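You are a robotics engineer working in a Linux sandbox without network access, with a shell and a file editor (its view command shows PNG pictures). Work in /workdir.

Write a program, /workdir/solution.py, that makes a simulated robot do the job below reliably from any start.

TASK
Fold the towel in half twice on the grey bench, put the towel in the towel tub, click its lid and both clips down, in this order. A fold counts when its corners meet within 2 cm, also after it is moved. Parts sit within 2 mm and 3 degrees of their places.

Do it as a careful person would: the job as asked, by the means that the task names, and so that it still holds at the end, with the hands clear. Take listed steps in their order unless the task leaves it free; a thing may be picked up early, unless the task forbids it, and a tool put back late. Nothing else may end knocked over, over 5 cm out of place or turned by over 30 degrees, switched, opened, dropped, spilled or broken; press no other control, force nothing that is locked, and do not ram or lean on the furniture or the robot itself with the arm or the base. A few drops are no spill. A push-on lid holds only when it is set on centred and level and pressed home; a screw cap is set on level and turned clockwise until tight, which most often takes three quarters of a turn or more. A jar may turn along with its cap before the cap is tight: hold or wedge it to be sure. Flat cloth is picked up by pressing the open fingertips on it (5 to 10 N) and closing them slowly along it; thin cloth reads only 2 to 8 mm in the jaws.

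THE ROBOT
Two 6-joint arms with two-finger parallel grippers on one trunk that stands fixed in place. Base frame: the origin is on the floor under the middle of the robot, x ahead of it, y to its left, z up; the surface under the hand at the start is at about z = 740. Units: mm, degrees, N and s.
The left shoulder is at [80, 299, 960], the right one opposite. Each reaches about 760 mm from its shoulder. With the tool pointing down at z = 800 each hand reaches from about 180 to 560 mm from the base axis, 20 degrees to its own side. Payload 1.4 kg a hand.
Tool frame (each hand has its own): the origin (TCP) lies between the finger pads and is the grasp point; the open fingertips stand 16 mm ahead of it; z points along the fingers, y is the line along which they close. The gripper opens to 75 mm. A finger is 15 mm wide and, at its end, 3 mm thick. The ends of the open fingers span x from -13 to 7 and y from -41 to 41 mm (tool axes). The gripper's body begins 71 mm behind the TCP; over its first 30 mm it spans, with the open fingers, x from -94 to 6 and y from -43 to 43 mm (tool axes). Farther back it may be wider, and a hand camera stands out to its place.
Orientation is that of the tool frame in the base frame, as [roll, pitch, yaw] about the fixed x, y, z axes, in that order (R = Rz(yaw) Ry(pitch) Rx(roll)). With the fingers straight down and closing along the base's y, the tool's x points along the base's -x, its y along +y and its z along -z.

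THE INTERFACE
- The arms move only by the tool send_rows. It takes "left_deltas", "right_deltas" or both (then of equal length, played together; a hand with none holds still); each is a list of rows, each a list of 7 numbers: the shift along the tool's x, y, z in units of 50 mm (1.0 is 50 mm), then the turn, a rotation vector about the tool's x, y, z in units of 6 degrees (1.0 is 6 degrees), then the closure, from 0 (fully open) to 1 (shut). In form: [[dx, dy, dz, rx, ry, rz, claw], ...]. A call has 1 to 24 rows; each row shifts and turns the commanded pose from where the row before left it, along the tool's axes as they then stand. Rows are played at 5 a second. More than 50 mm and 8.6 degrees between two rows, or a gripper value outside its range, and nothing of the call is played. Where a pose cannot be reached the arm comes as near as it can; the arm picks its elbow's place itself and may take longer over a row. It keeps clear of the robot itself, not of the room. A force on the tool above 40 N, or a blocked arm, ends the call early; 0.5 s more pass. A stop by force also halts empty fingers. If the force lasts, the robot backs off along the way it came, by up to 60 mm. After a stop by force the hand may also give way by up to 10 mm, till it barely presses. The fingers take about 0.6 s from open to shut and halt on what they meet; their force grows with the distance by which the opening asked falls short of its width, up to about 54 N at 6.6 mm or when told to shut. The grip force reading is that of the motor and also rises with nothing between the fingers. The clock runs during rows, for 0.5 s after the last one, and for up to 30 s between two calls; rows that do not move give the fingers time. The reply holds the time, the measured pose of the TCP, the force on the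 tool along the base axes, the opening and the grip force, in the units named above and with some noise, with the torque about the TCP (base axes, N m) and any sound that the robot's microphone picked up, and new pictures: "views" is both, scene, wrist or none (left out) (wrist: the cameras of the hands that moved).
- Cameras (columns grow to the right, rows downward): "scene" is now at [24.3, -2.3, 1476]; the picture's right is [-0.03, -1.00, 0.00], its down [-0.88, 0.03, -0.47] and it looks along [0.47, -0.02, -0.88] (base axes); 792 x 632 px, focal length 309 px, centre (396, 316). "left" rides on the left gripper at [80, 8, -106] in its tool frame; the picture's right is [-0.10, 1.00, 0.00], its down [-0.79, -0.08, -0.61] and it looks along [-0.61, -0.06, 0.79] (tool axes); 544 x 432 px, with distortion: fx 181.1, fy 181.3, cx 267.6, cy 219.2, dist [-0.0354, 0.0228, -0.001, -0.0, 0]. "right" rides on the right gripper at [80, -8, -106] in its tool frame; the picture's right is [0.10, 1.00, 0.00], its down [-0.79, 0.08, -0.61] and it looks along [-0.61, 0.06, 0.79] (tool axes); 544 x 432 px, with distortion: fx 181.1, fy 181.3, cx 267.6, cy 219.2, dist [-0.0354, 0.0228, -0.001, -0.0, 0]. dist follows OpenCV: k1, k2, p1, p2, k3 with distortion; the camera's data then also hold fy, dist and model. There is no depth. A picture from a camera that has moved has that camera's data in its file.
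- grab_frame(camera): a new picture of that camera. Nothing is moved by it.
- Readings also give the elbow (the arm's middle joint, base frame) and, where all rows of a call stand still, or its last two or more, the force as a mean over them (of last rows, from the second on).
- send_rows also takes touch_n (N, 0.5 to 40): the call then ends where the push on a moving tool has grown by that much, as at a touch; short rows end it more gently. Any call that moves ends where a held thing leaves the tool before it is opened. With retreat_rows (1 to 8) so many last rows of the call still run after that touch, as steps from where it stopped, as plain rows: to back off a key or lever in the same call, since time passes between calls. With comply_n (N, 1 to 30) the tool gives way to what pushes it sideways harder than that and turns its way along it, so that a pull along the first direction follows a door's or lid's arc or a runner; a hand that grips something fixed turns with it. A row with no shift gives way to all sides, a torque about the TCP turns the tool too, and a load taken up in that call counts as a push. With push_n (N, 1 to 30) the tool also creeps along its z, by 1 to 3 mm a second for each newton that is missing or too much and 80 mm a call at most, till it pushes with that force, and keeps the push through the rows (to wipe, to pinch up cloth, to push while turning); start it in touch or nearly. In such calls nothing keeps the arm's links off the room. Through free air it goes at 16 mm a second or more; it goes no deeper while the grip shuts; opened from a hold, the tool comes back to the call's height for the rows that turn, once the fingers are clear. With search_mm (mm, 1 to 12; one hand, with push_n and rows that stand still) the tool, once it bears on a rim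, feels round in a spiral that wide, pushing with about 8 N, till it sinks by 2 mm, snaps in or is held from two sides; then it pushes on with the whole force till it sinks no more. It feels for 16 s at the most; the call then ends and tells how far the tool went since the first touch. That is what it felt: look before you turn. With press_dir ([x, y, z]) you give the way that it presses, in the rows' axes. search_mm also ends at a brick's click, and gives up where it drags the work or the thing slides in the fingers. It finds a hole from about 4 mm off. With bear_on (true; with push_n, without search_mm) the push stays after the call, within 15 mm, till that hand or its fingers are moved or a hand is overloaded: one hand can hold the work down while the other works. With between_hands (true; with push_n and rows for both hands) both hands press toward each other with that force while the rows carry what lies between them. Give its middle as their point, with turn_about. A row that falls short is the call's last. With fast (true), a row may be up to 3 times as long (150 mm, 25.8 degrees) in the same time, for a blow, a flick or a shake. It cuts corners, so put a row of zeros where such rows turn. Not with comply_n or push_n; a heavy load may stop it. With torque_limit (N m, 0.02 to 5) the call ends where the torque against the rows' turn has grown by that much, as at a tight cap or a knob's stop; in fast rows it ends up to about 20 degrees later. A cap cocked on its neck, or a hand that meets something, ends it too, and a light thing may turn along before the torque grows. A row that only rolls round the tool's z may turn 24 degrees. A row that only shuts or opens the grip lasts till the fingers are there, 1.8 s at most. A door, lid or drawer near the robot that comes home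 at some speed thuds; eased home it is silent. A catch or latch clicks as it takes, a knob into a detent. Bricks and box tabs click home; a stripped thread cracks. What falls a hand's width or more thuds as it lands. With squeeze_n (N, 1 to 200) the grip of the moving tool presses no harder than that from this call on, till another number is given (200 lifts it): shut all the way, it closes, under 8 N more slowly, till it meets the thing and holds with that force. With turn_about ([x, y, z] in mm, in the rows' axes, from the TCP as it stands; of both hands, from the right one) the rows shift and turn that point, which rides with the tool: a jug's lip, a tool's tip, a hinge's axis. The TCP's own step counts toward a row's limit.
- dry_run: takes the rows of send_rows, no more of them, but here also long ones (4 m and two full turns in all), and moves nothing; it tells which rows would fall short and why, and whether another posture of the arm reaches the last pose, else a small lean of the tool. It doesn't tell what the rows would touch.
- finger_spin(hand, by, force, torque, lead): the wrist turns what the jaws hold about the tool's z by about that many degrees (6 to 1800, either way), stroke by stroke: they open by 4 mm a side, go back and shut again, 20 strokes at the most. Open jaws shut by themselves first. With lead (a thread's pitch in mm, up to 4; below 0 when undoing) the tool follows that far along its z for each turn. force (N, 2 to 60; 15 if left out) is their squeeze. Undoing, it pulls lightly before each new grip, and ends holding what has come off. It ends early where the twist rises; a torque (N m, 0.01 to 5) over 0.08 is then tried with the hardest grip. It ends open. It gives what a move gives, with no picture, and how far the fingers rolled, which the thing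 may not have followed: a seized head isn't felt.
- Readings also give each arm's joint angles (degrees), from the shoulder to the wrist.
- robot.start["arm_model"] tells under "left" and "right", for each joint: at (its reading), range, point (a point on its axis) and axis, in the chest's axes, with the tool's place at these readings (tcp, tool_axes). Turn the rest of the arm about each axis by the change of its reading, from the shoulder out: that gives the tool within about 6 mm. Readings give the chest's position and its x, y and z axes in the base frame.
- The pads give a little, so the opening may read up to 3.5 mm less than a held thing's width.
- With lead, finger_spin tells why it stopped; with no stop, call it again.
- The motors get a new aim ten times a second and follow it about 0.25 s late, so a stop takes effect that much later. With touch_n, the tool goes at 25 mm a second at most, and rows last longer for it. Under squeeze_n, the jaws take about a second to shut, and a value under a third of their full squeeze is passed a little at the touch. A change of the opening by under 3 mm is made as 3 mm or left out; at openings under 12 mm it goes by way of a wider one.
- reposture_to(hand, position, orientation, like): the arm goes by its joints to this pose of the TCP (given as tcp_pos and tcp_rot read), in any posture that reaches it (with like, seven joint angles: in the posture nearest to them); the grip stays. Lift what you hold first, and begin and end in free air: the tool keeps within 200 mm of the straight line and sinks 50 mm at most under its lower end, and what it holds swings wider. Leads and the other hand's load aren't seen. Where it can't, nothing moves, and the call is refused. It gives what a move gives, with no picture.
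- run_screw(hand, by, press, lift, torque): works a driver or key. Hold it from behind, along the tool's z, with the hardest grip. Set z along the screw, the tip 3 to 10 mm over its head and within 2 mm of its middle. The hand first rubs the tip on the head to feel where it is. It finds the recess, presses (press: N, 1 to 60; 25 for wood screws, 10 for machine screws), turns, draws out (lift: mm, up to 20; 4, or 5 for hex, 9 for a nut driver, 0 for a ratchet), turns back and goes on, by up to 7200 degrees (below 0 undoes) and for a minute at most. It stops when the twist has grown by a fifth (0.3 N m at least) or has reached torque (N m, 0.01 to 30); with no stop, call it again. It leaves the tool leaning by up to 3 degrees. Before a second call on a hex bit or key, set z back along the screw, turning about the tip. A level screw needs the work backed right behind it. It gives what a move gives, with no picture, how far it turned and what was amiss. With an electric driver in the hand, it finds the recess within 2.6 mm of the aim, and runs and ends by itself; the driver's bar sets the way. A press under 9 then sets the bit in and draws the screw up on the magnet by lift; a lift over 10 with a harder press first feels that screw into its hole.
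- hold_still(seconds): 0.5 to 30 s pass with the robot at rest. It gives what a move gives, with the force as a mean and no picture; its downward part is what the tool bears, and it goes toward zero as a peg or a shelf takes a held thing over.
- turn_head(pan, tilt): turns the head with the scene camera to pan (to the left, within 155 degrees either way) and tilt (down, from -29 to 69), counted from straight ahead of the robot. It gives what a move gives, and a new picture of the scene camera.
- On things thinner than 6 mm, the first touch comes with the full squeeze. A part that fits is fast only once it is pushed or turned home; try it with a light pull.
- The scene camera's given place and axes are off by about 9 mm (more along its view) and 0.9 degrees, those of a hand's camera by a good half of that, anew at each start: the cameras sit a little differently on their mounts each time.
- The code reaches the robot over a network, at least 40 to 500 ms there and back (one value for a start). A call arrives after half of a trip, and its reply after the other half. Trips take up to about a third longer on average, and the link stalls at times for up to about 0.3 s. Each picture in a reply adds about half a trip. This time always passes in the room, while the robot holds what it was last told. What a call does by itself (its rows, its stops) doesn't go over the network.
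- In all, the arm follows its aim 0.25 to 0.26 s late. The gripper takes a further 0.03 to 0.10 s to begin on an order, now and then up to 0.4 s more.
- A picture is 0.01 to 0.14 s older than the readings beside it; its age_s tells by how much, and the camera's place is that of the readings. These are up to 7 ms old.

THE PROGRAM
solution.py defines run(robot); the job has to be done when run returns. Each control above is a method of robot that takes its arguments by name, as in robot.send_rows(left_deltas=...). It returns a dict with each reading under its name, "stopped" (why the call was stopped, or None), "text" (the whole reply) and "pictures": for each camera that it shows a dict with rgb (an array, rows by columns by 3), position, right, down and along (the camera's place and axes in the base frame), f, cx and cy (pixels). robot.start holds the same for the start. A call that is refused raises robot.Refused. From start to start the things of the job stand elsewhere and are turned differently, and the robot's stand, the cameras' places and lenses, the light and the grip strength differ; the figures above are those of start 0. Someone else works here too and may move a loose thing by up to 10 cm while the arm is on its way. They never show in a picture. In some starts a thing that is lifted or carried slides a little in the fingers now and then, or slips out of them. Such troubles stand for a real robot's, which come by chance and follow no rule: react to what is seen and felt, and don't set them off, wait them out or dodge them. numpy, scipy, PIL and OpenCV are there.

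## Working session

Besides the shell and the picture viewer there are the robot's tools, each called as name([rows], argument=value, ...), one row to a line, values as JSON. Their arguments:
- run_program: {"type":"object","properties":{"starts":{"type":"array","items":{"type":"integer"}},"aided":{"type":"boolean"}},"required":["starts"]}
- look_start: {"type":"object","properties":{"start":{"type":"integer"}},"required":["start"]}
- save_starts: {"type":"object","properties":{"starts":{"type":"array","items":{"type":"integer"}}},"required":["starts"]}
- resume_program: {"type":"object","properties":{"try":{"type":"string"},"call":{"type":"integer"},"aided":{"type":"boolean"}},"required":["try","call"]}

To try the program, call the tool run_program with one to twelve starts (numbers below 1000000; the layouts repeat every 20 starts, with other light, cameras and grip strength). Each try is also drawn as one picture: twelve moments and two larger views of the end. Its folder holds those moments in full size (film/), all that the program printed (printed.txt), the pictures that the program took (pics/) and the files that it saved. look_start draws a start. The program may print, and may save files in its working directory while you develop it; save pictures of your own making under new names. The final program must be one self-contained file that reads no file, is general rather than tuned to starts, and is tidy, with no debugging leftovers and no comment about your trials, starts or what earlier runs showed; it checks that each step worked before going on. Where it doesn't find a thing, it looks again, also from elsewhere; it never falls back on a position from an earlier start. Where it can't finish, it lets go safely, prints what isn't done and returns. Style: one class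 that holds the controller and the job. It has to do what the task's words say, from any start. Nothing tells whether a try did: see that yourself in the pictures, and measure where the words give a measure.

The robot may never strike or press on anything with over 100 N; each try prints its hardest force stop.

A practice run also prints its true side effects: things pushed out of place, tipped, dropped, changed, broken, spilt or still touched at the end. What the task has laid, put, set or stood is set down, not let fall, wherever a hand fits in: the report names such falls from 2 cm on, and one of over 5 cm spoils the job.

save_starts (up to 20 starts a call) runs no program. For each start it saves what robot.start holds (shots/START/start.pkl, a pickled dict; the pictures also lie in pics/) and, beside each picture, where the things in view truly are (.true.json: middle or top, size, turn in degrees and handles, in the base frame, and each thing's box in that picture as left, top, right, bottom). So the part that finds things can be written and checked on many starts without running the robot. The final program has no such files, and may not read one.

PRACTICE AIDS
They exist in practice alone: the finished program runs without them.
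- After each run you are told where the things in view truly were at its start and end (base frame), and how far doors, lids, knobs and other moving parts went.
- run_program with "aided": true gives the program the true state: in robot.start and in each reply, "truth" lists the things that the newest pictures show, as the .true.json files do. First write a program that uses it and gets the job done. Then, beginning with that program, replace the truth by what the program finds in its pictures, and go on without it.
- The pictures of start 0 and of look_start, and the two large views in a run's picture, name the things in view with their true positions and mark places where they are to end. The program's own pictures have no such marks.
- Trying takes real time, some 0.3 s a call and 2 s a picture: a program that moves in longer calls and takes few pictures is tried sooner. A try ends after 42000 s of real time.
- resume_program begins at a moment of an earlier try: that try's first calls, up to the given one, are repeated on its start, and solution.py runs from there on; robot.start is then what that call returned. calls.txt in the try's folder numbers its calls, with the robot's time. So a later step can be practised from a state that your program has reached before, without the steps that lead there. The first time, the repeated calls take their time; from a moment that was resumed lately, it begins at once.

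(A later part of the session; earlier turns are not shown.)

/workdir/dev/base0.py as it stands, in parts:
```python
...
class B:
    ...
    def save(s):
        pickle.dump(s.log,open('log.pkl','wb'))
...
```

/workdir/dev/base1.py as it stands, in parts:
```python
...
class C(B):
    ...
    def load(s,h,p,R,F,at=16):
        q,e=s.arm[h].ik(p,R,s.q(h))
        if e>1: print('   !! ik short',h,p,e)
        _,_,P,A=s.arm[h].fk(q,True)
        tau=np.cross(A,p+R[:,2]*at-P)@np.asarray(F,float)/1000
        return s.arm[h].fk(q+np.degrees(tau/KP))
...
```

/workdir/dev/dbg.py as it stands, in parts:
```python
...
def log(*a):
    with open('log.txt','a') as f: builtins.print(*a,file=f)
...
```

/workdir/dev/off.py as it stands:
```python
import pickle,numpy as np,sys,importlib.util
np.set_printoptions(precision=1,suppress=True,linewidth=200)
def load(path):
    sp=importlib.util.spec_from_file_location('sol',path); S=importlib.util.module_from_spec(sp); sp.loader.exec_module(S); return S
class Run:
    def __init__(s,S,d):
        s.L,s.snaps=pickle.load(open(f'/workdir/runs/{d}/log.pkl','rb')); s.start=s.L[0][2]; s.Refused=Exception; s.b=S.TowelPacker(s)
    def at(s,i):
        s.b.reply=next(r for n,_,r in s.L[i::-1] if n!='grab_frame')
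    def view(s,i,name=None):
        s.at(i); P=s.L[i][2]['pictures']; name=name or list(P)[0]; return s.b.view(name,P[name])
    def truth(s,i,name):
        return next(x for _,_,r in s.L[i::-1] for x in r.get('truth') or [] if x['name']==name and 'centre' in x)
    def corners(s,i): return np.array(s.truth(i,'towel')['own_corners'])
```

run_program(starts=[300,301,302,305,306,307,308,309,311,312,313,316], aided=true)

```text
start 300: the program ran to its end; ended at 287 s after 130 calls; force stops 0; side effects: none; picture: runs/077_start300/film.png
truly, at the start (base frame, mm): towel middle [389.0, -105.0, 742.0], its own corners [[247.0, -282.0, 743.0], [527.0, -281.0, 741.0], [538.0, 70.0, 741.0], [243.0, 71.0, 741.0]], 95% lying open; grey bench top [469.0, 350.0, 740.0], turned -90.0 degrees; towel tub top [608.0, 284.0, 744.0], turned -103.0 degrees; towel tub middle [608.0, 284.0, 769.0], turned -103.0 degrees; blue tub lid middle [340.0, 230.0, 758.0], turned 95.0 degrees; right tub clip middle [328.0, 362.0, 754.0], turned to 99.8 degrees (shut 0.0, open 100.0); left tub clip middle [352.0, 98.0, 754.0], turned to 99.8 degrees (shut 0.0, open 100.0); crumpled t-shirt middle [372.0, 545.0, 770.0], its own corners (two of the hem, then the upper outer ends) [[295.0, 565.0, 742.0], [361.0, 516.0, 744.0], [360.0, 459.0, 741.0], [317.0, 634.0, 741.0]], the middle of its top edge [471.0, 520.0, 749.0], 18% lying open
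truly, at the end (base frame, mm): grey bench top [469.0, 350.0, 740.0], turned -90.0 degrees; towel tub middle [608.0, 278.0, 769.0], turned -103.0 degrees; blue tub lid middle [608.0, 278.0, 808.0], turned 77.0 degrees; crumpled t-shirt middle [372.0, 545.0, 770.0], its own corners (two of the hem, then the upper outer ends) [[295.0, 565.0, 742.0], [361.0, 516.0, 744.0], [360.0, 459.0, 741.0], [317.0, 634.0, 741.0]], the middle of its top edge [471.0, 520.0, 749.0], 18% lying open; folded orange t-shirt middle [372.0, 835.0, 771.0], turned -89.0 degrees; folded orange t-shirt middle [381.0, 828.0, 750.0], turned -91.0 degrees; right tub clip middle [636.0, 395.0, 785.0], turned to -0.0 degrees (shut 0.0, open 100.0)
truly, parts that move: right tub clip turns from 0 (shut) to 100 (open) degrees: 99.8 at the start, -0 to 99.8 on the way, -0 at the end; left tub clip turns from 0 (shut) to 100 (open) degrees: 99.8 at the start, -0 to 99.8 on the way, -0 at the end
The towel lies folded in the tub, and the lid and both clips are down.

start 301: the program ran to its end; ended at 304 s after 136 calls; force stops 0; side effects: none; picture: runs/077_start301/film.png
truly, at the start (base frame, mm): towel middle [389.0, -105.0, 742.0], its own corners [[247.0, -282.0, 743.0], [527.0, -281.0, 741.0], [538.0, 70.0, 741.0], [243.0, 71.0, 741.0]], 95% lying open; grey bench top [469.0, 350.0, 740.0], turned -90.0 degrees; towel tub top [600.0, 241.0, 744.0], turned -95.0 degrees; towel tub middle [600.0, 241.0, 769.0], turned -95.0 degrees; blue tub lid middle [337.0, 254.0, 758.0], turned -92.0 degrees; right tub clip middle [333.0, 121.0, 754.0], turned to 99.9 degrees (shut 0.0, open 100.0); left tub clip middle [340.0, 386.0, 754.0], turned to 99.9 degrees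 (shut 0.0, open 100.0); crumpled t-shirt middle [372.0, 545.0, 770.0], its own corners (two of the hem, then the upper outer ends) [[295.0, 565.0, 742.0], [361.0, 516.0, 744.0], [360.0, 459.0, 741.0], [317.0, 634.0, 741.0]], the middle of its top edge [471.0, 520.0, 749.0], 18% lying open
truly, at the end (base frame, mm): grey bench top [469.0, 350.0, 740.0], turned -90.0 degrees; towel tub middle [592.0, 234.0, 769.0], turned -95.0 degrees; blue tub lid middle [592.0, 234.0, 808.0], turned -95.0 degrees; crumpled t-shirt middle [372.0, 545.0, 770.0], its own corners (two of the hem, then the upper outer ends) [[295.0, 565.0, 742.0], [361.0, 516.0, 744.0], [360.0, 459.0, 741.0], [317.0, 634.0, 741.0]], the middle of its top edge [471.0, 520.0, 749.0], 18% lying open; folded orange t-shirt middle [372.0, 835.0, 771.0], turned -89.0 degrees; folded orange t-shirt middle [381.0, 828.0, 750.0], turned -91.0 degrees; left tub clip middle [602.0, 354.0, 785.0], turned to -0.0 degrees (shut 0.0, open 100.0)
truly, parts that move: right tub clip turns from 0 (shut) to 100 (open) degrees: 99.9 at the start, -0 to 99.9 on the way, -0 at the end; left tub clip turns from 0 (shut) to 100 (open) degrees: 99.9 at the start, -0 to 99.9 on the way, -0 at the end
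The towel lies folded in the tub, and the lid and both clips are down.

start 302: the program ran to its end; ended at 301 s after 129 calls; force stops 0; side effects: none; picture: runs/077_start302/film.png
truly, at the start (base frame, mm): towel middle [339.0, -205.0, 742.0], its own corners [[197.0, -382.0, 743.0], [477.0, -381.0, 741.0], [488.0, -30.0, 741.0], [193.0, -29.0, 741.0]], 95% lying open; grey bench top [419.0, 250.0, 740.0], turned -90.0 degrees; towel tub top [569.0, 120.0, 744.0], turned 92.0 degrees; towel tub middle [569.0, 120.0, 769.0], turned 92.0 degrees; blue tub lid middle [284.0, 181.0, 758.0], turned -87.0 degrees; crumpled t-shirt middle [322.0, 445.0, 770.0], its own corners (two of the hem, then the upper outer ends) [[245.0, 465.0, 742.0], [311.0, 416.0, 744.0], [310.0, 359.0, 741.0], [267.0, 534.0, 741.0]], the middle of its top edge [421.0, 420.0, 749.0], 18% lying open; left tub clip middle [278.0, 313.0, 754.0], turned to 99.9 degrees (shut 0.0, open 100.0); right tub clip middle [290.0, 49.0, 754.0], turned to 99.9 degrees (shut 0.0, open 100.0); folded orange t-shirt middle [322.0, 735.0, 771.0], turned -89.0 degrees; folded orange t-shirt middle [331.0, 728.0, 750.0], turned -91.0 degrees
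truly, at the end (base frame, mm): grey bench top [419.0, 250.0, 740.0], turned -90.0 degrees; towel tub middle [563.0, 107.0, 769.0], turned 92.0 degrees; blue tub lid middle [563.0, 107.0, 808.0], turned -88.0 degrees; crumpled t-shirt middle [322.0, 445.0, 770.0], its own corners (two of the hem, then the upper outer ends) [[245.0, 465.0, 742.0], [311.0, 416.0, 744.0], [310.0, 359.0, 741.0], [267.0, 534.0, 741.0]], the middle of its top edge [421.0, 420.0, 749.0], 18% lying open; folded orange t-shirt middle [322.0, 735.0, 771.0], turned -89.0 degrees; folded orange t-shirt middle [331.0, 728.0, 750.0], turned -91.0 degrees
truly, parts that move: left tub clip turns from 0 (shut) to 100 (open) degrees: 99.9 at the start, -0 to 99.9 on the way, -0 at the end; right tub clip turns from 0 (shut) to 100 (open) degrees: 99.9 at the start, -0 to 99.9 on the way, -0 at the end
The towel lies folded in the tub, and the lid and both clips are down.

start 305: the program ran to its end; ended at 279 s after 123 calls; force stops 0; side effects: none; picture: runs/077_start305/film.png
truly, at the start (base frame, mm): towel middle [407.0, -41.0, 742.0], its own corners [[253.0, -208.0, 743.0], [532.0, -227.0, 741.0], [568.0, 123.0, 741.0], [273.0, 145.0, 741.0]], 94% lying open; grey bench top [519.0, 400.0, 740.0], turned -90.0 degrees; towel tub top [672.0, 378.0, 744.0], turned -8.0 degrees; towel tub middle [672.0, 378.0, 769.0], turned -8.0 degrees; blue tub lid middle [380.0, 329.0, 758.0], turned -95.0 degrees; left tub clip middle [391.0, 461.0, 754.0], turned to 99.9 degrees (shut 0.0, open 100.0); crumpled t-shirt middle [422.0, 595.0, 770.0], its own corners (two of the hem, then the upper outer ends) [[345.0, 615.0, 742.0], [411.0, 566.0, 744.0], [410.0,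 509.0, 741.0], [367.0, 684.0, 741.0]], the middle of its top edge [521.0, 570.0, 749.0], 18% lying open; right tub clip middle [369.0, 197.0, 754.0], turned to 99.9 degrees (shut 0.0, open 100.0)
truly, at the end (base frame, mm): grey bench top [519.0, 400.0, 740.0], turned -90.0 degrees; towel tub middle [666.0, 369.0, 769.0], turned -9.0 degrees; blue tub lid middle [666.0, 369.0, 808.0], turned -9.0 degrees; crumpled t-shirt middle [422.0, 595.0, 770.0], its own corners (two of the hem, then the upper outer ends) [[345.0, 615.0, 742.0], [411.0, 566.0, 744.0], [410.0, 509.0, 741.0], [367.0, 684.0, 741.0]], the middle of its top edge [521.0, 570.0, 749.0], 18% lying open; left tub clip middle [547.0, 388.0, 785.0], turned to -0.0 degrees (shut 0.0, open 100.0); folded orange t-shirt middle [422.0, 885.0, 771.0], turned -89.0 degrees; folded orange t-shirt middle [431.0, 878.0, 750.0], turned -91.0 degrees
truly, parts that move: left tub clip turns from 0 (shut) to 100 (open) degrees: 99.9 at the start, -0 to 99.9 on the way, -0 at the end; right tub clip turns from 0 (shut) to 100 (open) degrees: 99.9 at the start, -0 to 99.9 on the way, -0 at the end; mailer right front ear turns from 90 (shut) to 0 (open) degrees: -0 at the start, -0 to -0 on the way, -0 at the end; mailer front wall turns from 90 (shut) to 0 (open) degrees: 0 at the start, 0 to 0 on the way, 0 at the end
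The towel lies folded in the tub, and the lid and both clips are down.

start 306: the program ran to its end; ended at 274 s after 121 calls; force stops 0; side effects: none; picture: runs/077_start306/film.png
truly, at the start (base frame, mm): towel middle [389.0, -155.0, 742.0], its own corners [[247.0, -332.0, 743.0], [527.0, -331.0, 741.0], [538.0, 20.0, 741.0], [243.0, 21.0, 741.0]], 95% lying open; grey bench top [469.0, 300.0, 740.0], turned -90.0 degrees; towel tub top [614.0, 160.0, 744.0], turned 168.0 degrees; towel tub middle [614.0, 160.0, 769.0], turned 168.0 degrees; blue tub lid middle [332.0, 173.0, 758.0], turned -92.0 degrees; right tub clip middle [327.0, 40.0, 754.0], turned to 99.9 degrees (shut 0.0, open 100.0); left tub clip middle [337.0, 305.0, 754.0], turned to 99.9 degrees (shut 0.0, open 100.0); crumpled t-shirt middle [372.0, 495.0, 770.0], its own corners (two of the hem, then the upper outer ends) [[295.0, 515.0, 742.0], [361.0, 466.0, 744.0], [360.0, 409.0, 741.0], [317.0, 584.0, 741.0]], the middle of its top edge [471.0, 470.0, 749.0], 18% lying open
truly, at the end (base frame, mm): grey bench top [469.0, 300.0, 740.0], turned -90.0 degrees; towel tub middle [608.0, 153.0, 769.0], turned 167.0 degrees; blue tub lid middle [608.0, 153.0, 808.0], turned -13.0 degrees; crumpled t-shirt middle [372.0, 495.0, 770.0], its own corners (two of the hem, then the upper outer ends) [[295.0, 515.0, 742.0], [361.0, 466.0, 744.0], [360.0, 409.0, 741.0], [317.0, 584.0, 741.0]], the middle of its top edge [471.0, 470.0, 749.0], 18% lying open; folded orange t-shirt middle [372.0, 785.0, 771.0], turned -89.0 degrees; folded orange t-shirt middle [381.0, 778.0, 750.0], turned -91.0 degrees
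truly, parts that move: right tub clip turns from 0 (shut) to 100 (open) degrees: 99.9 at the start, -0 to 99.9 on the way, -0 at the end; left tub clip turns from 0 (shut) to 100 (open) degrees: 99.9 at the start, -0 to 99.9 on the way, -0 at the end
The towel lies folded in the tub, and the lid and both clips are down.

start 307: the program ran to its end; ended at 273 s after 127 calls; force stops 0; side effects: none; picture: runs/077_start307/film.png
truly, at the start (base frame, mm): towel middle [389.0, -155.0, 742.0], its own corners [[247.0, -332.0, 743.0], [527.0, -331.0, 741.0], [538.0, 20.0, 741.0], [243.0, 21.0, 741.0]], 95% lying open; grey bench top [469.0, 300.0, 740.0], turned -90.0 degrees; towel tub top [595.0, 138.0, 744.0], turned -3.0 degrees; towel tub middle [595.0, 138.0, 769.0], turned -3.0 degrees; blue tub lid middle [339.0, 156.0, 758.0], turned -94.0 degrees; right tub clip middle [331.0, 24.0, 754.0], turned to 99.9 degrees (shut 0.0, open 100.0); left tub clip middle [347.0, 289.0, 754.0], turned to 99.9 degrees (shut 0.0, open 100.0); crumpled t-shirt middle [372.0, 495.0, 770.0], its own corners (two of the hem, then the upper outer ends) [[295.0, 515.0, 742.0], [361.0, 466.0, 744.0], [360.0, 409.0, 741.0], [317.0, 584.0, 741.0]], the middle of its top edge [471.0, 470.0, 749.0], 18% lying open
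truly, at the end (base frame, mm): grey bench top [469.0, 300.0, 740.0], turned -90.0 degrees; towel tub middle [578.0, 139.0, 769.0], turned -3.0 degrees; blue tub lid middle [578.0, 139.0, 808.0], turned -3.0 degrees; crumpled t-shirt middle [372.0, 495.0, 770.0], its own corners (two of the hem, then the upper outer ends) [[295.0, 515.0, 742.0], [361.0, 466.0, 744.0], [360.0, 409.0, 741.0], [317.0, 584.0, 741.0]], the middle of its top edge [471.0, 470.0, 749.0], 18% lying open; folded orange t-shirt middle [372.0, 785.0, 771.0], turned -89.0 degrees; folded orange t-shirt middle [381.0, 778.0, 750.0], turned -91.0 degrees
truly, parts that move: right tub clip turns from 0 (shut) to 100 (open) degrees: 99.9 at the start, -0 to 99.9 on the way, -0 at the end; left tub clip turns from 0 (shut) to 100 (open) degrees: 99.9 at the start, -0 to 99.9 on the way, -0 at the end
The towel lies folded in the tub, and the lid and both clips are down.

start 308: the program ran to its end; ended at 47 s after 22 calls; force stops 0; side effects: none; picture: runs/077_start308/film.png
truly, at the start (base frame, mm): towel middle [413.0, -111.0, 742.0], its own corners [[268.0, -286.0, 743.0], [549.0, -289.0, 741.0], [564.0, 62.0, 741.0], [269.0, 67.0, 741.0]], 94% lying open; grey bench top [469.0, 300.0, 740.0], turned -90.0 degrees; towel tub top [602.0, 266.0, 744.0], turned -3.0 degrees; towel tub middle [602.0, 266.0, 769.0], turned -3.0 degrees; blue tub lid middle [335.0, 210.0, 758.0], turned -97.0 degrees; crumpled t-shirt middle [372.0, 495.0, 770.0], its own corners (two of the hem, then the upper outer ends) [[295.0, 515.0, 742.0], [361.0, 466.0, 744.0], [360.0, 409.0, 741.0], [317.0, 584.0, 741.0]], the middle of its top edge [471.0, 470.0, 749.0], 18% lying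 open; right tub clip middle [319.0, 79.0, 754.0], turned to 99.9 degrees (shut 0.0, open 100.0); left tub clip middle [351.0, 342.0, 754.0], turned to 99.9 degrees (shut 0.0, open 100.0); folded orange t-shirt middle [372.0, 785.0, 771.0], turned -89.0 degrees; folded orange t-shirt middle [381.0, 778.0, 750.0], turned -91.0 degrees
truly, at the end (base frame, mm): towel middle [413.0, -111.0, 742.0], its own corners [[268.0, -286.0, 743.0], [549.0, -289.0, 741.0], [564.0, 62.0, 741.0], [269.0, 67.0, 741.0]], 94% lying open; grey bench top [469.0, 300.0, 740.0], turned -90.0 degrees; towel tub top [602.0, 266.0, 744.0], turned -3.0 degrees; towel tub middle [602.0, 266.0, 769.0], turned -3.0 degrees; blue tub lid middle [335.0, 210.0, 758.0], turned -97.0 degrees; crumpled t-shirt middle [372.0, 495.0, 770.0], its own corners (two of the hem, then the upper outer ends) [[295.0, 515.0, 742.0], [361.0, 466.0, 744.0], [360.0, 409.0, 741.0], [317.0, 584.0, 741.0]], the middle of its top edge [471.0, 470.0, 749.0], 18% lying open; left tub clip middle [351.0, 342.0, 754.0], turned to 99.9 degrees (shut 0.0, open 100.0); folded orange t-shirt middle [372.0, 785.0, 771.0], turned -89.0 degrees; folded orange t-shirt middle [381.0, 778.0, 750.0], turned -91.0 degrees
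truly, parts that move: right tub clip turns from 0 (shut) to 100 (open) degrees: 99.9 at the start, 99.9 to 99.9 on the way, 99.9 at the end; left tub clip turns from 0 (shut) to 100 (open) degrees: 99.9 at the start, 99.9 to 99.9 on the way, 99.9 at the end
Stopped: the towel does not lie open near the bench's end. Not done: fold the towel once, fold it again, put it in the tub, click the lid on, click both clips down, slide the tub back.

start 309: the program ran to its end; ended at 304 s after 132 calls; force stops 0; side effects: none; picture: runs/077_start309/film.png
truly, at the start (base frame, mm): towel middle [477.0, -39.0, 742.0], its own corners [[327.0, -210.0, 743.0], [607.0, -221.0, 741.0], [634.0, 129.0, 741.0], [339.0, 143.0, 741.0]], 94% lying open; grey bench top [519.0, 400.0, 740.0], turned -90.0 degrees; towel tub top [657.0, 331.0, 744.0], turned -100.0 degrees; towel tub middle [657.0, 331.0, 769.0], turned -100.0 degrees; blue tub lid middle [384.0, 353.0, 758.0], turned -88.0 degrees; right tub clip middle [388.0, 221.0, 754.0], turned to 99.9 degrees (shut 0.0, open 100.0); left tub clip middle [380.0, 486.0, 754.0], turned to 99.9 degrees (shut 0.0, open 100.0); crumpled t-shirt middle [422.0, 595.0, 770.0], its own corners (two of the hem, then the upper outer ends) [[345.0, 615.0, 742.0], [411.0, 566.0, 744.0], [410.0, 509.0, 741.0], [367.0, 684.0, 741.0]], the middle of its top edge [521.0, 570.0, 749.0], 18% lying open
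truly, at the end (base frame, mm): grey bench top [519.0, 400.0, 740.0], turned -90.0 degrees; towel tub middle [658.0, 312.0, 769.0], turned -101.0 degrees; blue tub lid middle [658.0, 312.0, 808.0], turned -101.0 degrees; crumpled t-shirt middle [422.0, 595.0, 770.0], its own corners (two of the hem, then the upper outer ends) [[345.0, 615.0, 742.0], [411.0, 566.0, 744.0], [410.0, 509.0, 741.0], [367.0, 684.0, 741.0]], the middle of its top edge [521.0, 570.0, 749.0], 18% lying open; folded orange t-shirt middle [422.0, 885.0, 771.0], turned -89.0 degrees; folded orange t-shirt middle [431.0, 878.0, 750.0], turned -91.0 degrees
truly, parts that move: right tub clip turns from 0 (shut) to 100 (open) degrees: 99.9 at the start, -0 to 99.9 on the way, -0 at the end; left tub clip turns from 0 (shut) to 100 (open) degrees: 99.9 at the start, -0 to 99.9 on the way, -0 at the end; mailer front wall turns from 90 (shut) to 0 (open) degrees: 0 at the start, 0 to 0 on the way, 0 at the end
The towel lies folded in the tub, and the lid and both clips are down.

start 311: the program ran to its end; ended at 282 s after 132 calls; force stops 0; side effects: none; picture: runs/077_start311/film.png
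truly, at the start (base frame, mm): towel middle [461.0, -158.0, 742.0], its own corners [[324.0, -340.0, 743.0], [605.0, -330.0, 741.0], [604.0, 22.0, 741.0], [309.0, 13.0, 741.0]], 94% lying open; grey bench top [519.0, 300.0, 740.0], turned -90.0 degrees; towel tub top [653.0, 190.0, 744.0], turned -9.0 degrees; towel tub middle [653.0, 190.0, 769.0], turned -9.0 degrees; blue tub lid middle [387.0, 178.0, 758.0], turned -91.0 degrees; crumpled t-shirt middle [422.0, 495.0, 770.0], its own corners (two of the hem, then the upper outer ends) [[345.0, 515.0, 742.0], [411.0, 466.0, 744.0], [410.0, 409.0, 741.0], [367.0, 584.0, 741.0]], the middle of its top edge [521.0, 470.0, 749.0], 18% lying open; right tub clip middle [384.0, 46.0, 754.0], turned to 99.9 degrees (shut 0.0, open 100.0); left tub clip middle [389.0, 311.0, 754.0], turned to 99.9 degrees (shut 0.0, open 100.0); folded orange t-shirt middle [422.0, 785.0, 771.0], turned -89.0 degrees; folded orange t-shirt middle [431.0, 778.0, 750.0], turned -91.0 degrees
truly, at the end (base frame, mm): grey bench top [519.0, 300.0, 740.0], turned -90.0 degrees; towel tub middle [647.0, 176.0, 769.0], turned -10.0 degrees; blue tub lid middle [647.0, 176.0, 808.0], turned -10.0 degrees; crumpled t-shirt middle [422.0, 495.0, 770.0], its own corners (two of the hem, then the upper outer ends) [[345.0, 515.0, 742.0], [411.0, 466.0, 744.0], [410.0, 409.0, 741.0], [367.0, 584.0, 741.0]], the middle of its top edge [521.0, 470.0, 749.0], 18% lying open; folded orange t-shirt middle [422.0, 785.0, 771.0], turned -89.0 degrees; folded orange t-shirt middle [431.0, 778.0, 750.0], turned -91.0 degrees
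truly, parts that move: right tub clip turns from 0 (shut) to 100 (open) degrees: 99.9 at the start, -0 to 99.9 on the way, -0 at the end; left tub clip turns from 0 (shut) to 100 (open) degrees: 99.9 at the start, -0 to 99.9 on the way, -0 at the end; mailer right front ear turns from 90 (shut) to 0 (open) degrees: -0 at the start, -0 to -0 on the way, -0 at the end; mailer front wall turns from 90 (shut) to 0 (open) degrees: 0 at the start, 0 to 0 on the way, 0 at the end
The towel lies folded in the tub, and the lid and both clips are down.

start 312: the program ran to its end; ended at 255 s after 111 calls; force stops 0; side effects: none; picture: runs/077_start312/film.png
truly, at the start (base frame, mm): towel middle [360.0, -105.0, 742.0], its own corners [[204.0, -270.0, 743.0], [483.0, -292.0, 741.0], [522.0, 57.0, 741.0], [228.0, 82.0, 741.0]], 94% lying open; grey bench top [469.0, 350.0, 740.0], turned -90.0 degrees; towel tub top [602.0, 313.0, 744.0], turned -81.0 degrees; towel tub middle [602.0, 313.0, 769.0], turned -81.0 degrees; blue tub lid middle [350.0, 229.0, 758.0], turned -92.0 degrees; left tub clip middle [355.0, 362.0, 754.0], turned to 99.9 degrees (shut 0.0, open 100.0); right tub clip middle [345.0, 97.0, 754.0], turned to 99.9 degrees (shut 0.0, open 100.0); crumpled t-shirt middle [372.0, 545.0, 770.0], its own corners (two of the hem, then the upper outer ends) [[295.0, 565.0, 742.0], [361.0, 516.0, 744.0], [360.0, 459.0, 741.0], [317.0, 634.0, 741.0]], the middle of its top edge [471.0, 520.0, 749.0], 18% lying open
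truly, at the end (base frame, mm): towel middle [426.0, -200.0, 743.0], its own corners [[487.0, -292.0, 744.0], [492.0, -283.0, 748.0], [490.0, -291.0, 741.0], [496.0, -290.0, 742.0]], 27% lying open; grey bench top [469.0, 350.0, 740.0], turned -90.0 degrees; towel tub top [603.0, 314.0, 744.0], turned -81.0 degrees; towel tub middle [603.0, 314.0, 769.0], turned -81.0 degrees; blue tub lid middle [350.0, 229.0, 758.0], turned -92.0 degrees; crumpled t-shirt middle [372.0, 545.0, 770.0], its own corners (two of the hem, then the upper outer ends) [[295.0, 565.0, 742.0], [361.0, 516.0, 744.0], [360.0, 459.0, 741.0], [317.0, 634.0, 741.0]], the middle of its top edge [471.0, 520.0, 749.0], 18% lying open; left tub clip middle [355.0, 362.0, 754.0], turned to 99.9 degrees (shut 0.0, open 100.0); folded orange t-shirt middle [372.0, 835.0, 771.0], turned -89.0 degrees; folded orange t-shirt middle [381.0, 828.0, 750.0], turned -91.0 degrees
truly, parts that move: left tub clip turns from 0 (shut) to 100 (open) degrees: 99.9 at the start, 99.9 to 99.9 on the way, 99.9 at the end; right tub clip turns from 0 (shut) to 100 (open) degrees: 99.9 at the start, 99.9 to 99.9 on the way, 99.9 at the end
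Stopped: cannot grip all layers of the folded towel. Not done: put it in the tub, click the lid on, click both clips down, slide the tub back.

start 313: the program ran to its end; ended at 383 s after 166 calls; force stops 0; side effects: none; picture: runs/077_start313/film.png
truly, at the start (base frame, mm): towel middle [405.0, -31.0, 742.0], its own corners [[252.0, -199.0, 743.0], [532.0, -215.0, 741.0], [564.0, 135.0, 741.0], [270.0, 153.0, 741.0]], 94% lying open; grey bench top [519.0, 400.0, 740.0], turned -90.0 degrees; towel tub top [643.0, 328.0, 744.0], turned -7.0 degrees; towel tub middle [643.0, 328.0, 769.0], turned -7.0 degrees; blue tub lid middle [387.0, 296.0, 758.0], turned -92.0 degrees; right tub clip middle [382.0, 163.0, 754.0], turned to 99.9 degrees (shut 0.0, open 100.0); left tub clip middle [392.0, 428.0, 754.0], turned to 99.9 degrees (shut 0.0, open 100.0); crumpled t-shirt middle [422.0, 595.0, 770.0], its own corners (two of the hem, then the upper outer ends) [[345.0, 615.0, 742.0], [411.0, 566.0, 744.0], [410.0, 509.0, 741.0], [367.0, 684.0, 741.0]], the middle of its top edge [521.0, 570.0, 749.0], 18% lying open
truly, at the end (base frame, mm): grey bench top [519.0, 400.0, 740.0], turned -90.0 degrees; towel tub middle [618.0, 334.0, 769.0], turned -6.0 degrees; blue tub lid middle [618.0, 334.0, 808.0], turned -6.0 degrees; crumpled t-shirt middle [422.0, 595.0, 770.0], its own corners (two of the hem, then the upper outer ends) [[345.0, 615.0, 742.0], [411.0, 566.0, 744.0], [410.0, 509.0, 741.0], [367.0, 684.0, 741.0]], the middle of its top edge [521.0, 570.0, 749.0], 18% lying open; left tub clip middle [498.0, 346.0, 785.0], turned to -0.0 degrees (shut 0.0, open 100.0); folded orange t-shirt middle [422.0, 885.0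, 771.0], turned -89.0 degrees; folded orange t-shirt middle [431.0, 878.0, 750.0], turned -91.0 degrees
truly, parts that move: right tub clip turns from 0 (shut) to 100 (open) degrees: 99.9 at the start, -0 to 99.9 on the way, -0 at the end; left tub clip turns from 0 (shut) to 100 (open) degrees: 99.9 at the start, -0 to 99.9 on the way, -0 at the end; mailer right front ear turns from 90 (shut) to 0 (open) degrees: -0 at the start, -0 to -0 on the way, -0 at the end; mailer front wall turns from 90 (shut) to 0 (open) degrees: 0 at the start, 0 to 0 on the way, 0 at the end
The towel lies folded in the tub, and the lid and both clips are down.

start 316: the program ran to its end; ended at 263 s after 124 calls; force stops 0; side effects: none; picture: runs/077_start316/film.png
truly, at the start (base frame, mm): towel middle [395.0, -116.0, 742.0], its own corners [[253.0, -294.0, 743.0], [534.0, -292.0, 741.0], [543.0, 59.0, 741.0], [248.0, 59.0, 741.0]], 93% lying open; grey bench top [469.0, 350.0, 740.0], turned -90.0 degrees; towel tub top [600.0, 267.0, 744.0], turned -85.0 degrees; towel tub middle [600.0, 267.0, 769.0], turned -85.0 degrees; blue tub lid middle [336.0, 231.0, 758.0], turned 84.0 degrees; crumpled t-shirt middle [372.0, 545.0, 770.0], its own corners (two of the hem, then the upper outer ends) [[295.0, 565.0, 742.0], [361.0, 516.0, 744.0], [360.0, 459.0, 741.0], [317.0, 634.0, 741.0]], the middle of its top edge [471.0, 520.0, 749.0], 18% lying open; left tub clip middle [322.0, 99.0, 754.0], turned to 99.8 degrees (shut 0.0, open 100.0); right tub clip middle [350.0, 363.0, 754.0], turned to 99.8 degrees (shut 0.0, open 100.0); folded orange t-shirt middle [372.0, 835.0, 771.0], turned -89.0 degrees; folded orange t-shirt middle [381.0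, 828.0, 750.0], turned -91.0 degrees
truly, at the end (base frame, mm): grey bench top [469.0, 350.0, 740.0], turned -90.0 degrees; towel tub middle [585.0, 260.0, 769.0], turned -84.0 degrees; blue tub lid middle [585.0, 260.0, 808.0], turned 96.0 degrees; crumpled t-shirt middle [372.0, 545.0, 770.0], its own corners (two of the hem, then the upper outer ends) [[295.0, 565.0, 742.0], [361.0, 516.0, 744.0], [360.0, 459.0, 741.0], [317.0, 634.0, 741.0]], the middle of its top edge [471.0, 520.0, 749.0], 18% lying open; folded orange t-shirt middle [372.0, 835.0, 771.0], turned -89.0 degrees; folded orange t-shirt middle [381.0, 828.0, 750.0], turned -91.0 degrees; right tub clip middle [573.0, 380.0, 785.0], turned to -0.0 degrees (shut 0.0, open 100.0)
truly, parts that move: left tub clip turns from 0 (shut) to 100 (open) degrees: 99.8 at the start, -0 to 99.8 on the way, -0 at the end; right tub clip turns from 0 (shut) to 100 (open) degrees: 99.8 at the start, -0 to 99.8 on the way, -0 at the end
The towel lies folded in the tub, and the lid and both clips are down.
```

```bash
cd /workdir/dev; python3 n2.py 077 | cut -c1-170; cat core.py job.py > cur.py; python3 p8.py 77; grep -c -E "out of reach|LOST" ../runs/077*/log.txt
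```

```text
start lie | F1 | folded spread (side out) | turned | in tub | end | grips z/opening | slides
 300 x |  5  5 |  7 ( -2  -1) | 11 ( -2   0) |  9 (  0   6) |  9 top 20 | 7/3.0 8/5.5 | 0 1 pinches 1
 301 x |  7  7 |  8 ( -2   0) | 13 ( -1   1) | 11 (  2   6) | 11 top 20 | 7/3.1 8/4.8 | 0 2 pinches 2
 302 x |  8  6 |  6 (  1  -1) |  9 (  2   0) | 11 (  4   6) | 11 top 20 | 8/3.1 9/4.8 | 0 2 pinches 1
 305 a |  5  6 | 10 ( -2  -4) | 14 ( -2  -3) | 10 ( -4   6) | 10 top 19 | 1/2.6 5/4.8 | 0 1 pinches 1
 306 a |  8  8 |  8 ( -0  -1) | 11 ( -0   1) | 10 ( -2   6) | 10 top 18 | 10/2.8 9/5.6 | 0 1 pinches 1
 307 a |  5  7 | 11 (  0  -4) | 13 ( -2  -2) | 10 ( -0   8) | 10 top 24 | 2/2.8 9/5.0 | 1 1 pinches 1
308 -
 309 x |  6  6 | 14 ( -1 -10) | 18 ( -3 -10) |  8 ( -2  -3) |  9 top 19 | 4/2.8 7/4.6 | 0 1 pinches 1
 311 a | 10  6 | 11 ( -4  -2) | 13 ( -4   0) | 14 ( -6   2) | 13 top 23 | 6/3.2 9/4.8 | 0 1 pinches 1
 312 x |  6  6 | 15 ( -5  -4) | 11 ( -4  -3) | 11 top 14 | 0/4.1 -2/9.6 -3/12.6 -4/12.6 -2/9.2 -7/12.9 | 0 6 pinches 1
 313 a |  9  5 |  8 ( -4  -0) | 12 ( -5   1) | 13 ( -6   7) | 13 top 19 | 5/2.9 1/6.5 | 0 2 pinches 4
 316 x |  7  6 |  8 ( -2  -2) | 11 ( -2  -0) |  8 ( -0   5) |  9 top 19 | 2/2.9 6/4.7 | 0 1 pinches 1
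077/301 l s r-0.6 299>260  -3.2 n39 | r-0.1 291>260  +1.0 n16
077/301 r s r-0.0 294>260  -0.3 n5 
077/313 l s r-0.6 296>284  -2.4 n12E | r-0.3 287>270  +6.2 n21E | r-1.0 291>260  -2.4 n33 |s r-0.7 289>256  -4.0 n8 
077/313 r s r+0.0 295>261  -0.8 n8  |s r+0.1 292>258  -0.9 n10
../runs/077_start300/log.txt:0
../runs/077_start301/log.txt:0
../runs/077_start302/log.txt:0
../runs/077_start305/log.txt:0
../runs/077_start306/log.txt:0
../runs/077_start307/log.txt:0
../runs/077_start308/log.txt:0
../runs/077_start309/log.txt:0
../runs/077_start311/log.txt:0
../runs/077_start312/log.txt:0
../runs/077_start313/log.txt:0
../runs/077_start316/log.txt:0
```

```bash
cd /workdir/runs; cut -c1-150 077_start308/log.txt | head -30; echo; grep -v refine 077_start312/log.txt | cut -c1-170 | sed -n '/first_fold/,$p' | head -90
```

```text
#1 t4 r4 park  l(260 558 242) e2 o75.1 r(260 -558 242) e3 o75.1 | d 281 295 353 351 x456 c0(268 -286 743) c3(269 67 741) top 764 tub(602 266 769 -3.0 
    refine (scene (lid) 0.83)(335 220 0.00 -0.00 -0.00 83)
    refine (scene (tub) 0.90)(600 276 -2.7)
    refine (left (lid towel) 0.75)(334 206 -0.00 -0.00 0.00 82)
    refine (right (lid towel) 0.83)(338 211 0.00 -0.01 -0.00 83)
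#3 t10 r10 hover  l(420 21.3 55) e5 o39.2 r(412 -247 54) e3 o38.0 | 
    refine (left (towel) 0.48)
    refine (right (towel) 0.53)
    see_side (left 289)
    see_side (right 281)
    find_bench_end None
#6 t16 r15 park  l(258 561 237) e3 o39.2 r(259 -558 240) e2 o38.0 | 
#8 t22 r20 hover  l(419 22.2 53) e3 o39.2 r(414 -246 53) e3 o38.0 | 
    refine (left (towel) 0.48)
    refine (right (towel) 0.54)
    see_side (left 289)
    see_side (right 281)
    find_bench_end None
#11 t27 r24 park  l(259 556 239) e4 o39.2 r(260 -560 242) e2 o38.0 | 
#13 t33 r28 hover  l(422 22.1 55) e4 o39.2 r(417 -245 53) e3 o38.0 | 
    refine (left (towel) 0.49)
    refine (right (towel) 0.54)
    see_side (left 290)
    see_side (right 280)
    find_bench_end None
#16 t39 r33 park  l(259 558 241) e2 o39.2 r(260 -560 240) e1 o38.0 | 
PRINT Stopped: the towel does not lie open near the bench's end. Not done: fold the towel once, fold it again, put it in the tub, click the lid on, cl
#18 t41 r35 release  l(260 558 316) e5 o75.1 | 
#19 t43 r36 park  l(260 559 240) e1 o75.1 | 
#20 t45 r38 release  r(260 -558 314) e6 o75.1 | 

#21 t41 r83 first_fold  l(304 -4.5 150) e5 o1.9 r(294 -281 151) e4 o1.9 | d 13 14 354 354 x355 c0(302 -312 752) c3(295 42 753) top 900
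#22 t45 r101 first_fold  l(476 -10.5 9.0) e2 o1.9 r(465 -284 5.9) e5 o1.9 | d 7 6 357 354 x357 c0(347 -315 745) c3(343 42 741) top 764
#23 t48 r107 first_fold  l(506 -9.0 51) e9 o30.0 r(495 -287 52) e9 o30.0 | d 6 6 358 356 x358 c0(342 -311 745) c3(354 47 741) top 754
#24 t53 r110 park  l(260 561 235) e5 o30.0 | 
#25 t58 r113 see_folded  r(429 -277 104) e7 o74.7 | 
    box ((409 161 3.0) -1.4 (154 364))
    see_folded ((405 -20.7 3.0) -1.4)
#27 t60 r115 take_hems  r(390 -343 -1.4) e6 o74.7 | 
#28 t64 r118 take_hems  r(393 -312 -3.6) e6 o24.1 | 
#29 t66 r133 take_hems  r(394 -316 0.08) e2 o4.1 | d 7 5 354 354 x355 c0(342 -316 749) c3(352 38 741) top 754
#30 t68 r141 take_hems  r(393 -307 19.5) e6 o3.0 | d 4 5 349 349 x350 c0(342 -311 761) c3(352 38 741) top 772
    take_hems (395 (-11.3 13.7))
#32 t72 r159 second_fold  r(395 -263 163) e2 o3.0 | d 4 5 260 260 x260 c0(339 -266 912) c3(346 -70 741) top 916
    box ((410 184 2.0) -0.23 (158 80))
#35 t77 r182 second_fold  r(404 -80 13.8) e1 o3.0 | d 11 5 23 23 x24 c0(348 -43 749) c3(346 -65 742) top 769
#39 t86 r221 second_fold  r(401 -138 68) e3 o3.0 | d 7 6 64 69 x69 c0(351 -92 800) c3(345 -67 741) top 821
#42 t88 r231 second_fold  r(403 -111 14.5) e2 o3.0 | d 18 6 13 20 x20 c0(358 -60 748) c3(346 -63 742) top 771
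#44 t90 r238 second_fold  r(404 -98 55) e5 o30.0 | d 15 6 12 12 x11 c0(358 -60 745) c3(346 -63 742) top 763
#45 t93 r239 see_folded  r(427 -135 110) e1 o75.1 | 
    box ((406 144 6.0) -2.1 (152 180))
    see_folded ((409 228 6.0) 178)
#47 t97 r242 slide_folded  r(410 -164 20.9) e2 o75.1 | 
#49 t105 r280 slide_folded  r(403 -239 24.9) e8 o75.1 | d 12 6 13 10 x10 c0(487 -313 745) c3(499 -309 742) top 760
#50 t109 r282 see_folded  r(430 -280 106) e4 o75.1 | 
    box ((407 71 6.0) 1.6 (150 179))
    see_folded ((409 -14.7 6.0) 1.6)
#52 t111 r284 slide_folded  r(403 -249 20.9) e1 o75.1 | 
#53 t114 r296 slide_folded  r(402 -255 24.6) e7 o75.1 | d 13 6 10 13 x11 c0(489 -318 740) c3(499 -315 739) top 754
#54 t116 r297 see_folded  r(430 -274 108) e4 o75.1 | 
    box ((408 65 6.0) 0.63 (150 177))
    see_folded ((409 -21.1 6.0) 0.63)
#57 t121 r301 take_tub  l(574 354 129) e6 o43.7 | 
#59 t124 r304 take_tub  l(564 414 29.7) e5 o2.6 | tub(602 312 769 -81 0)
#60 t127 r308 take_hems  r(422 -345 -1.3) e5 o75.1 | tub(602 313 769 -81 0)
#61 t132 r319 take_hems  r(422 -313 -4.3) e7 o24.1 | d 13 6 10 12 x11 c0(489 -318 740) c3(499 -315 739) top 754
#62 t135 r330 take_hems  r(423 -316 -2.2) e5 o9.6 | d 11 5 10 10 x10 c0(490 -323 749) c3(499 -321 744) top 754
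#63 t137 r339 take_hems  r(423 -343 -0.58) e5 o30.0 | d 12 6 9 14 x12 c0(491 -322 737) c3(500 -320 736) top 754
#64 t140 r343 see_folded  r(434 -280 109) e2 o74.7 | 
    box ((410 58 6.0) 1.5 (150 176))
    see_folded ((412 -28.9 6.0) 1.5)
#66 t142 r346 slide_folded  r(405 -254 19.3) e3 o74.7 | 
#67 t146 r361 slide_folded  r(406 -238 23.7) e7 o74.7 | d 11 5 8 12 x11 c0(491 -308 744) c3(499 -306 742) top 754
#68 t148 r363 see_folded  r(436 -288 108) e3 o74.7 | tub(603 313 769 -81 0)
    box ((410 73 6.0) -0.10 (150 178))
    see_folded ((410 -12.8 6.0) -0.10)
#70 t150 r367 take_hems  r(422 -343 -4.8) e7 o74.7 | 
#71 t156 r378 take_hems  r(424 -313 -6.3) e6 o25.2 | d 11 6 9 11 x11 c0(491 -309 744) c3(500 -307 742) top 754
#72 t158 r389 take_hems  r(425 -315 -3.2) e3 o12.6 | d 11 5 8 12 x12 c0(492 -315 743) c3(500 -313 740) top 754
#73 t161 r397 take_hems  r(426 -344 -1.5) e4 o30.3 | d 11 6 9 12 x11 c0(492 -315 741) c3(501 -313 739) top 754
#74 t164 r401 see_folded  r(436 -272 108) e3 o75.1 | 
    box ((412 67 6.0) 0.25 (150 178))
    see_folded ((412 -19.4 6.0) 0.25)
#76 t166 r404 slide_folded  r(408 -254 20.4) e2 o75.1 | 
#77 t170 r416 slide_folded  r(407 -240 24.6) e6 o75.1 | d 11 5 9 11 x10 c0(489 -302 744) c3(498 -300 742) top 754
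#78 t172 r418 see_folded  r(438 -278 110) e2 o75.1 | 
    box ((411 81 6.0) -0.89 (150 178))
    see_folded ((409 -5.5 6.0) -0.89)
#80 t174 r422 take_hems  r(421 -343 -5.5) e7 o75.1 | 
#81 t179 r431 take_hems  r(424 -313 -6.4) e5 o24.4 | d 11 5 9 11 x10 c0(489 -305 744) c3(498 -303 742) top 754
#82 t182 r439 take_hems  r(425 -316 -3.6) e2 o12.6 | d 12 6 9 12 x11 c0(490 -311 744) c3(499 -309 742) top 754
#83 t185 r444 take_hems  r(423 -343 -4.6) e5 o29.6 | d 11 6 9 10 x10 c0(490 -310 744) c3(499 -308 742) top 754
#84 t188 r448 see_folded  r(435 -264 109) e3 o74.7 | 
    box ((411 73 6.0) -0.19 (150 178))
    see_folded ((411 -12.7 6.0) -0.19)
#86 t190 r450 slide_folded  r(407 -253 19.1) e4 o74.7 | 
#87 t194 r461 slide_folded  r(406 -240 25.1) e5 o74.7 | d 11 5 9 11 x10 c0(488 -298 744) c3(497 -297 742) top 754
#88 t195 r462 see_folded  r(436 -274 107) e4 o74.7 | 
    box ((411 85 6.0) -1.3 (150 177))
    see_folded ((409 -1.4 6.0) -1.3)
#90 t198 r466 take_hems  r(422 -345 -2.2) e5 o74.7 | tub(603 314 769 -81 0)
#91 t203 r472 take_hems  r(422 -313 -4.9) e7 o25.5 | d 11 5 9 11 x10 c0(488 -299 744) c3(497 -297 742) top 754
#92 t210 r491 take_hems  r(424 -317 -1.9) e4 o9.2 | d 10 5 8 10 x10 c0(490 -306 744) c3(498 -305 742) top 754
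#93 t212 r495 take_hems  r(424 -344 -0.42) e4 o30.3 | d 10 5 8 10 x10 c0(490 -306 744) c3(498 -304 742) top 754
#94 t215 r498 see_folded  r(436 -261 109) e2 o74.7 | 
    box ((412 79 6.0) -1.0 (150 178))
    see_folded ((410 -7.6 6.0) -1.0)
#96 t217 r500 slide_folded  r(408 -254 19.8) e2 o74.7 | 
#97 t221 r510 slide_folded  r(405 -240 24.0) e7 o74.7 | d 11 6 9 10 x10 c0(487 -292 744) c3(496 -290 742) top 754
#98 t223 r512 see_folded  r(439 -267 108) e3 o74.7 | 
    box ((410 93 6.0) -1.8 (150 177))
    see_folded ((407 6.2 6.0) -1.8)
#100 t225 r516 take_hems  r(420 -345 -1.7) e4 o74.7 | 
#101 t230 r522 take_hems  r(422 -314 -4.9) e4 o23.7 | 
#102 t237 r528 take_hems  r(422 -316 -6.8) e6 o12.9 | 
#103 t239 r532 take_hems  r(421 -344 -2.1) e4 o30.0 | 
#104 t243 r535 see_folded  r(436 -254 110) e0 o75.1 | 
    box ((411 93 6.0) -1.7 (150 178))
    see_folded ((408 6.9 6.0) -1.7)
PRINT Stopped: cannot grip all layers of the folded towel. Not done: put it in the tub, click the lid on, click both clips down, slide the tub back.
#106 t244 r536 give_up  l(565 416 29.3) e2 o2.6 | 
```

```bash
cd /workdir/dev; python3 - <<'E'
import pickle,numpy as np
from PIL import Image
L=pickle.load(open('/workdir/runs/077_start308/log.pkl','rb'))[0]
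ims=[L[2][2]['pictures']['scene']['rgb'][100:532,124:668],L[4][2]['pictures']['left']['rgb'],L[5][2]['pictures']['right']['rgb']]
Image.fromarray(np.uint8(np.hstack(ims))).save('/workdir/pics/z.png')
E
```

```text
(no output)
```

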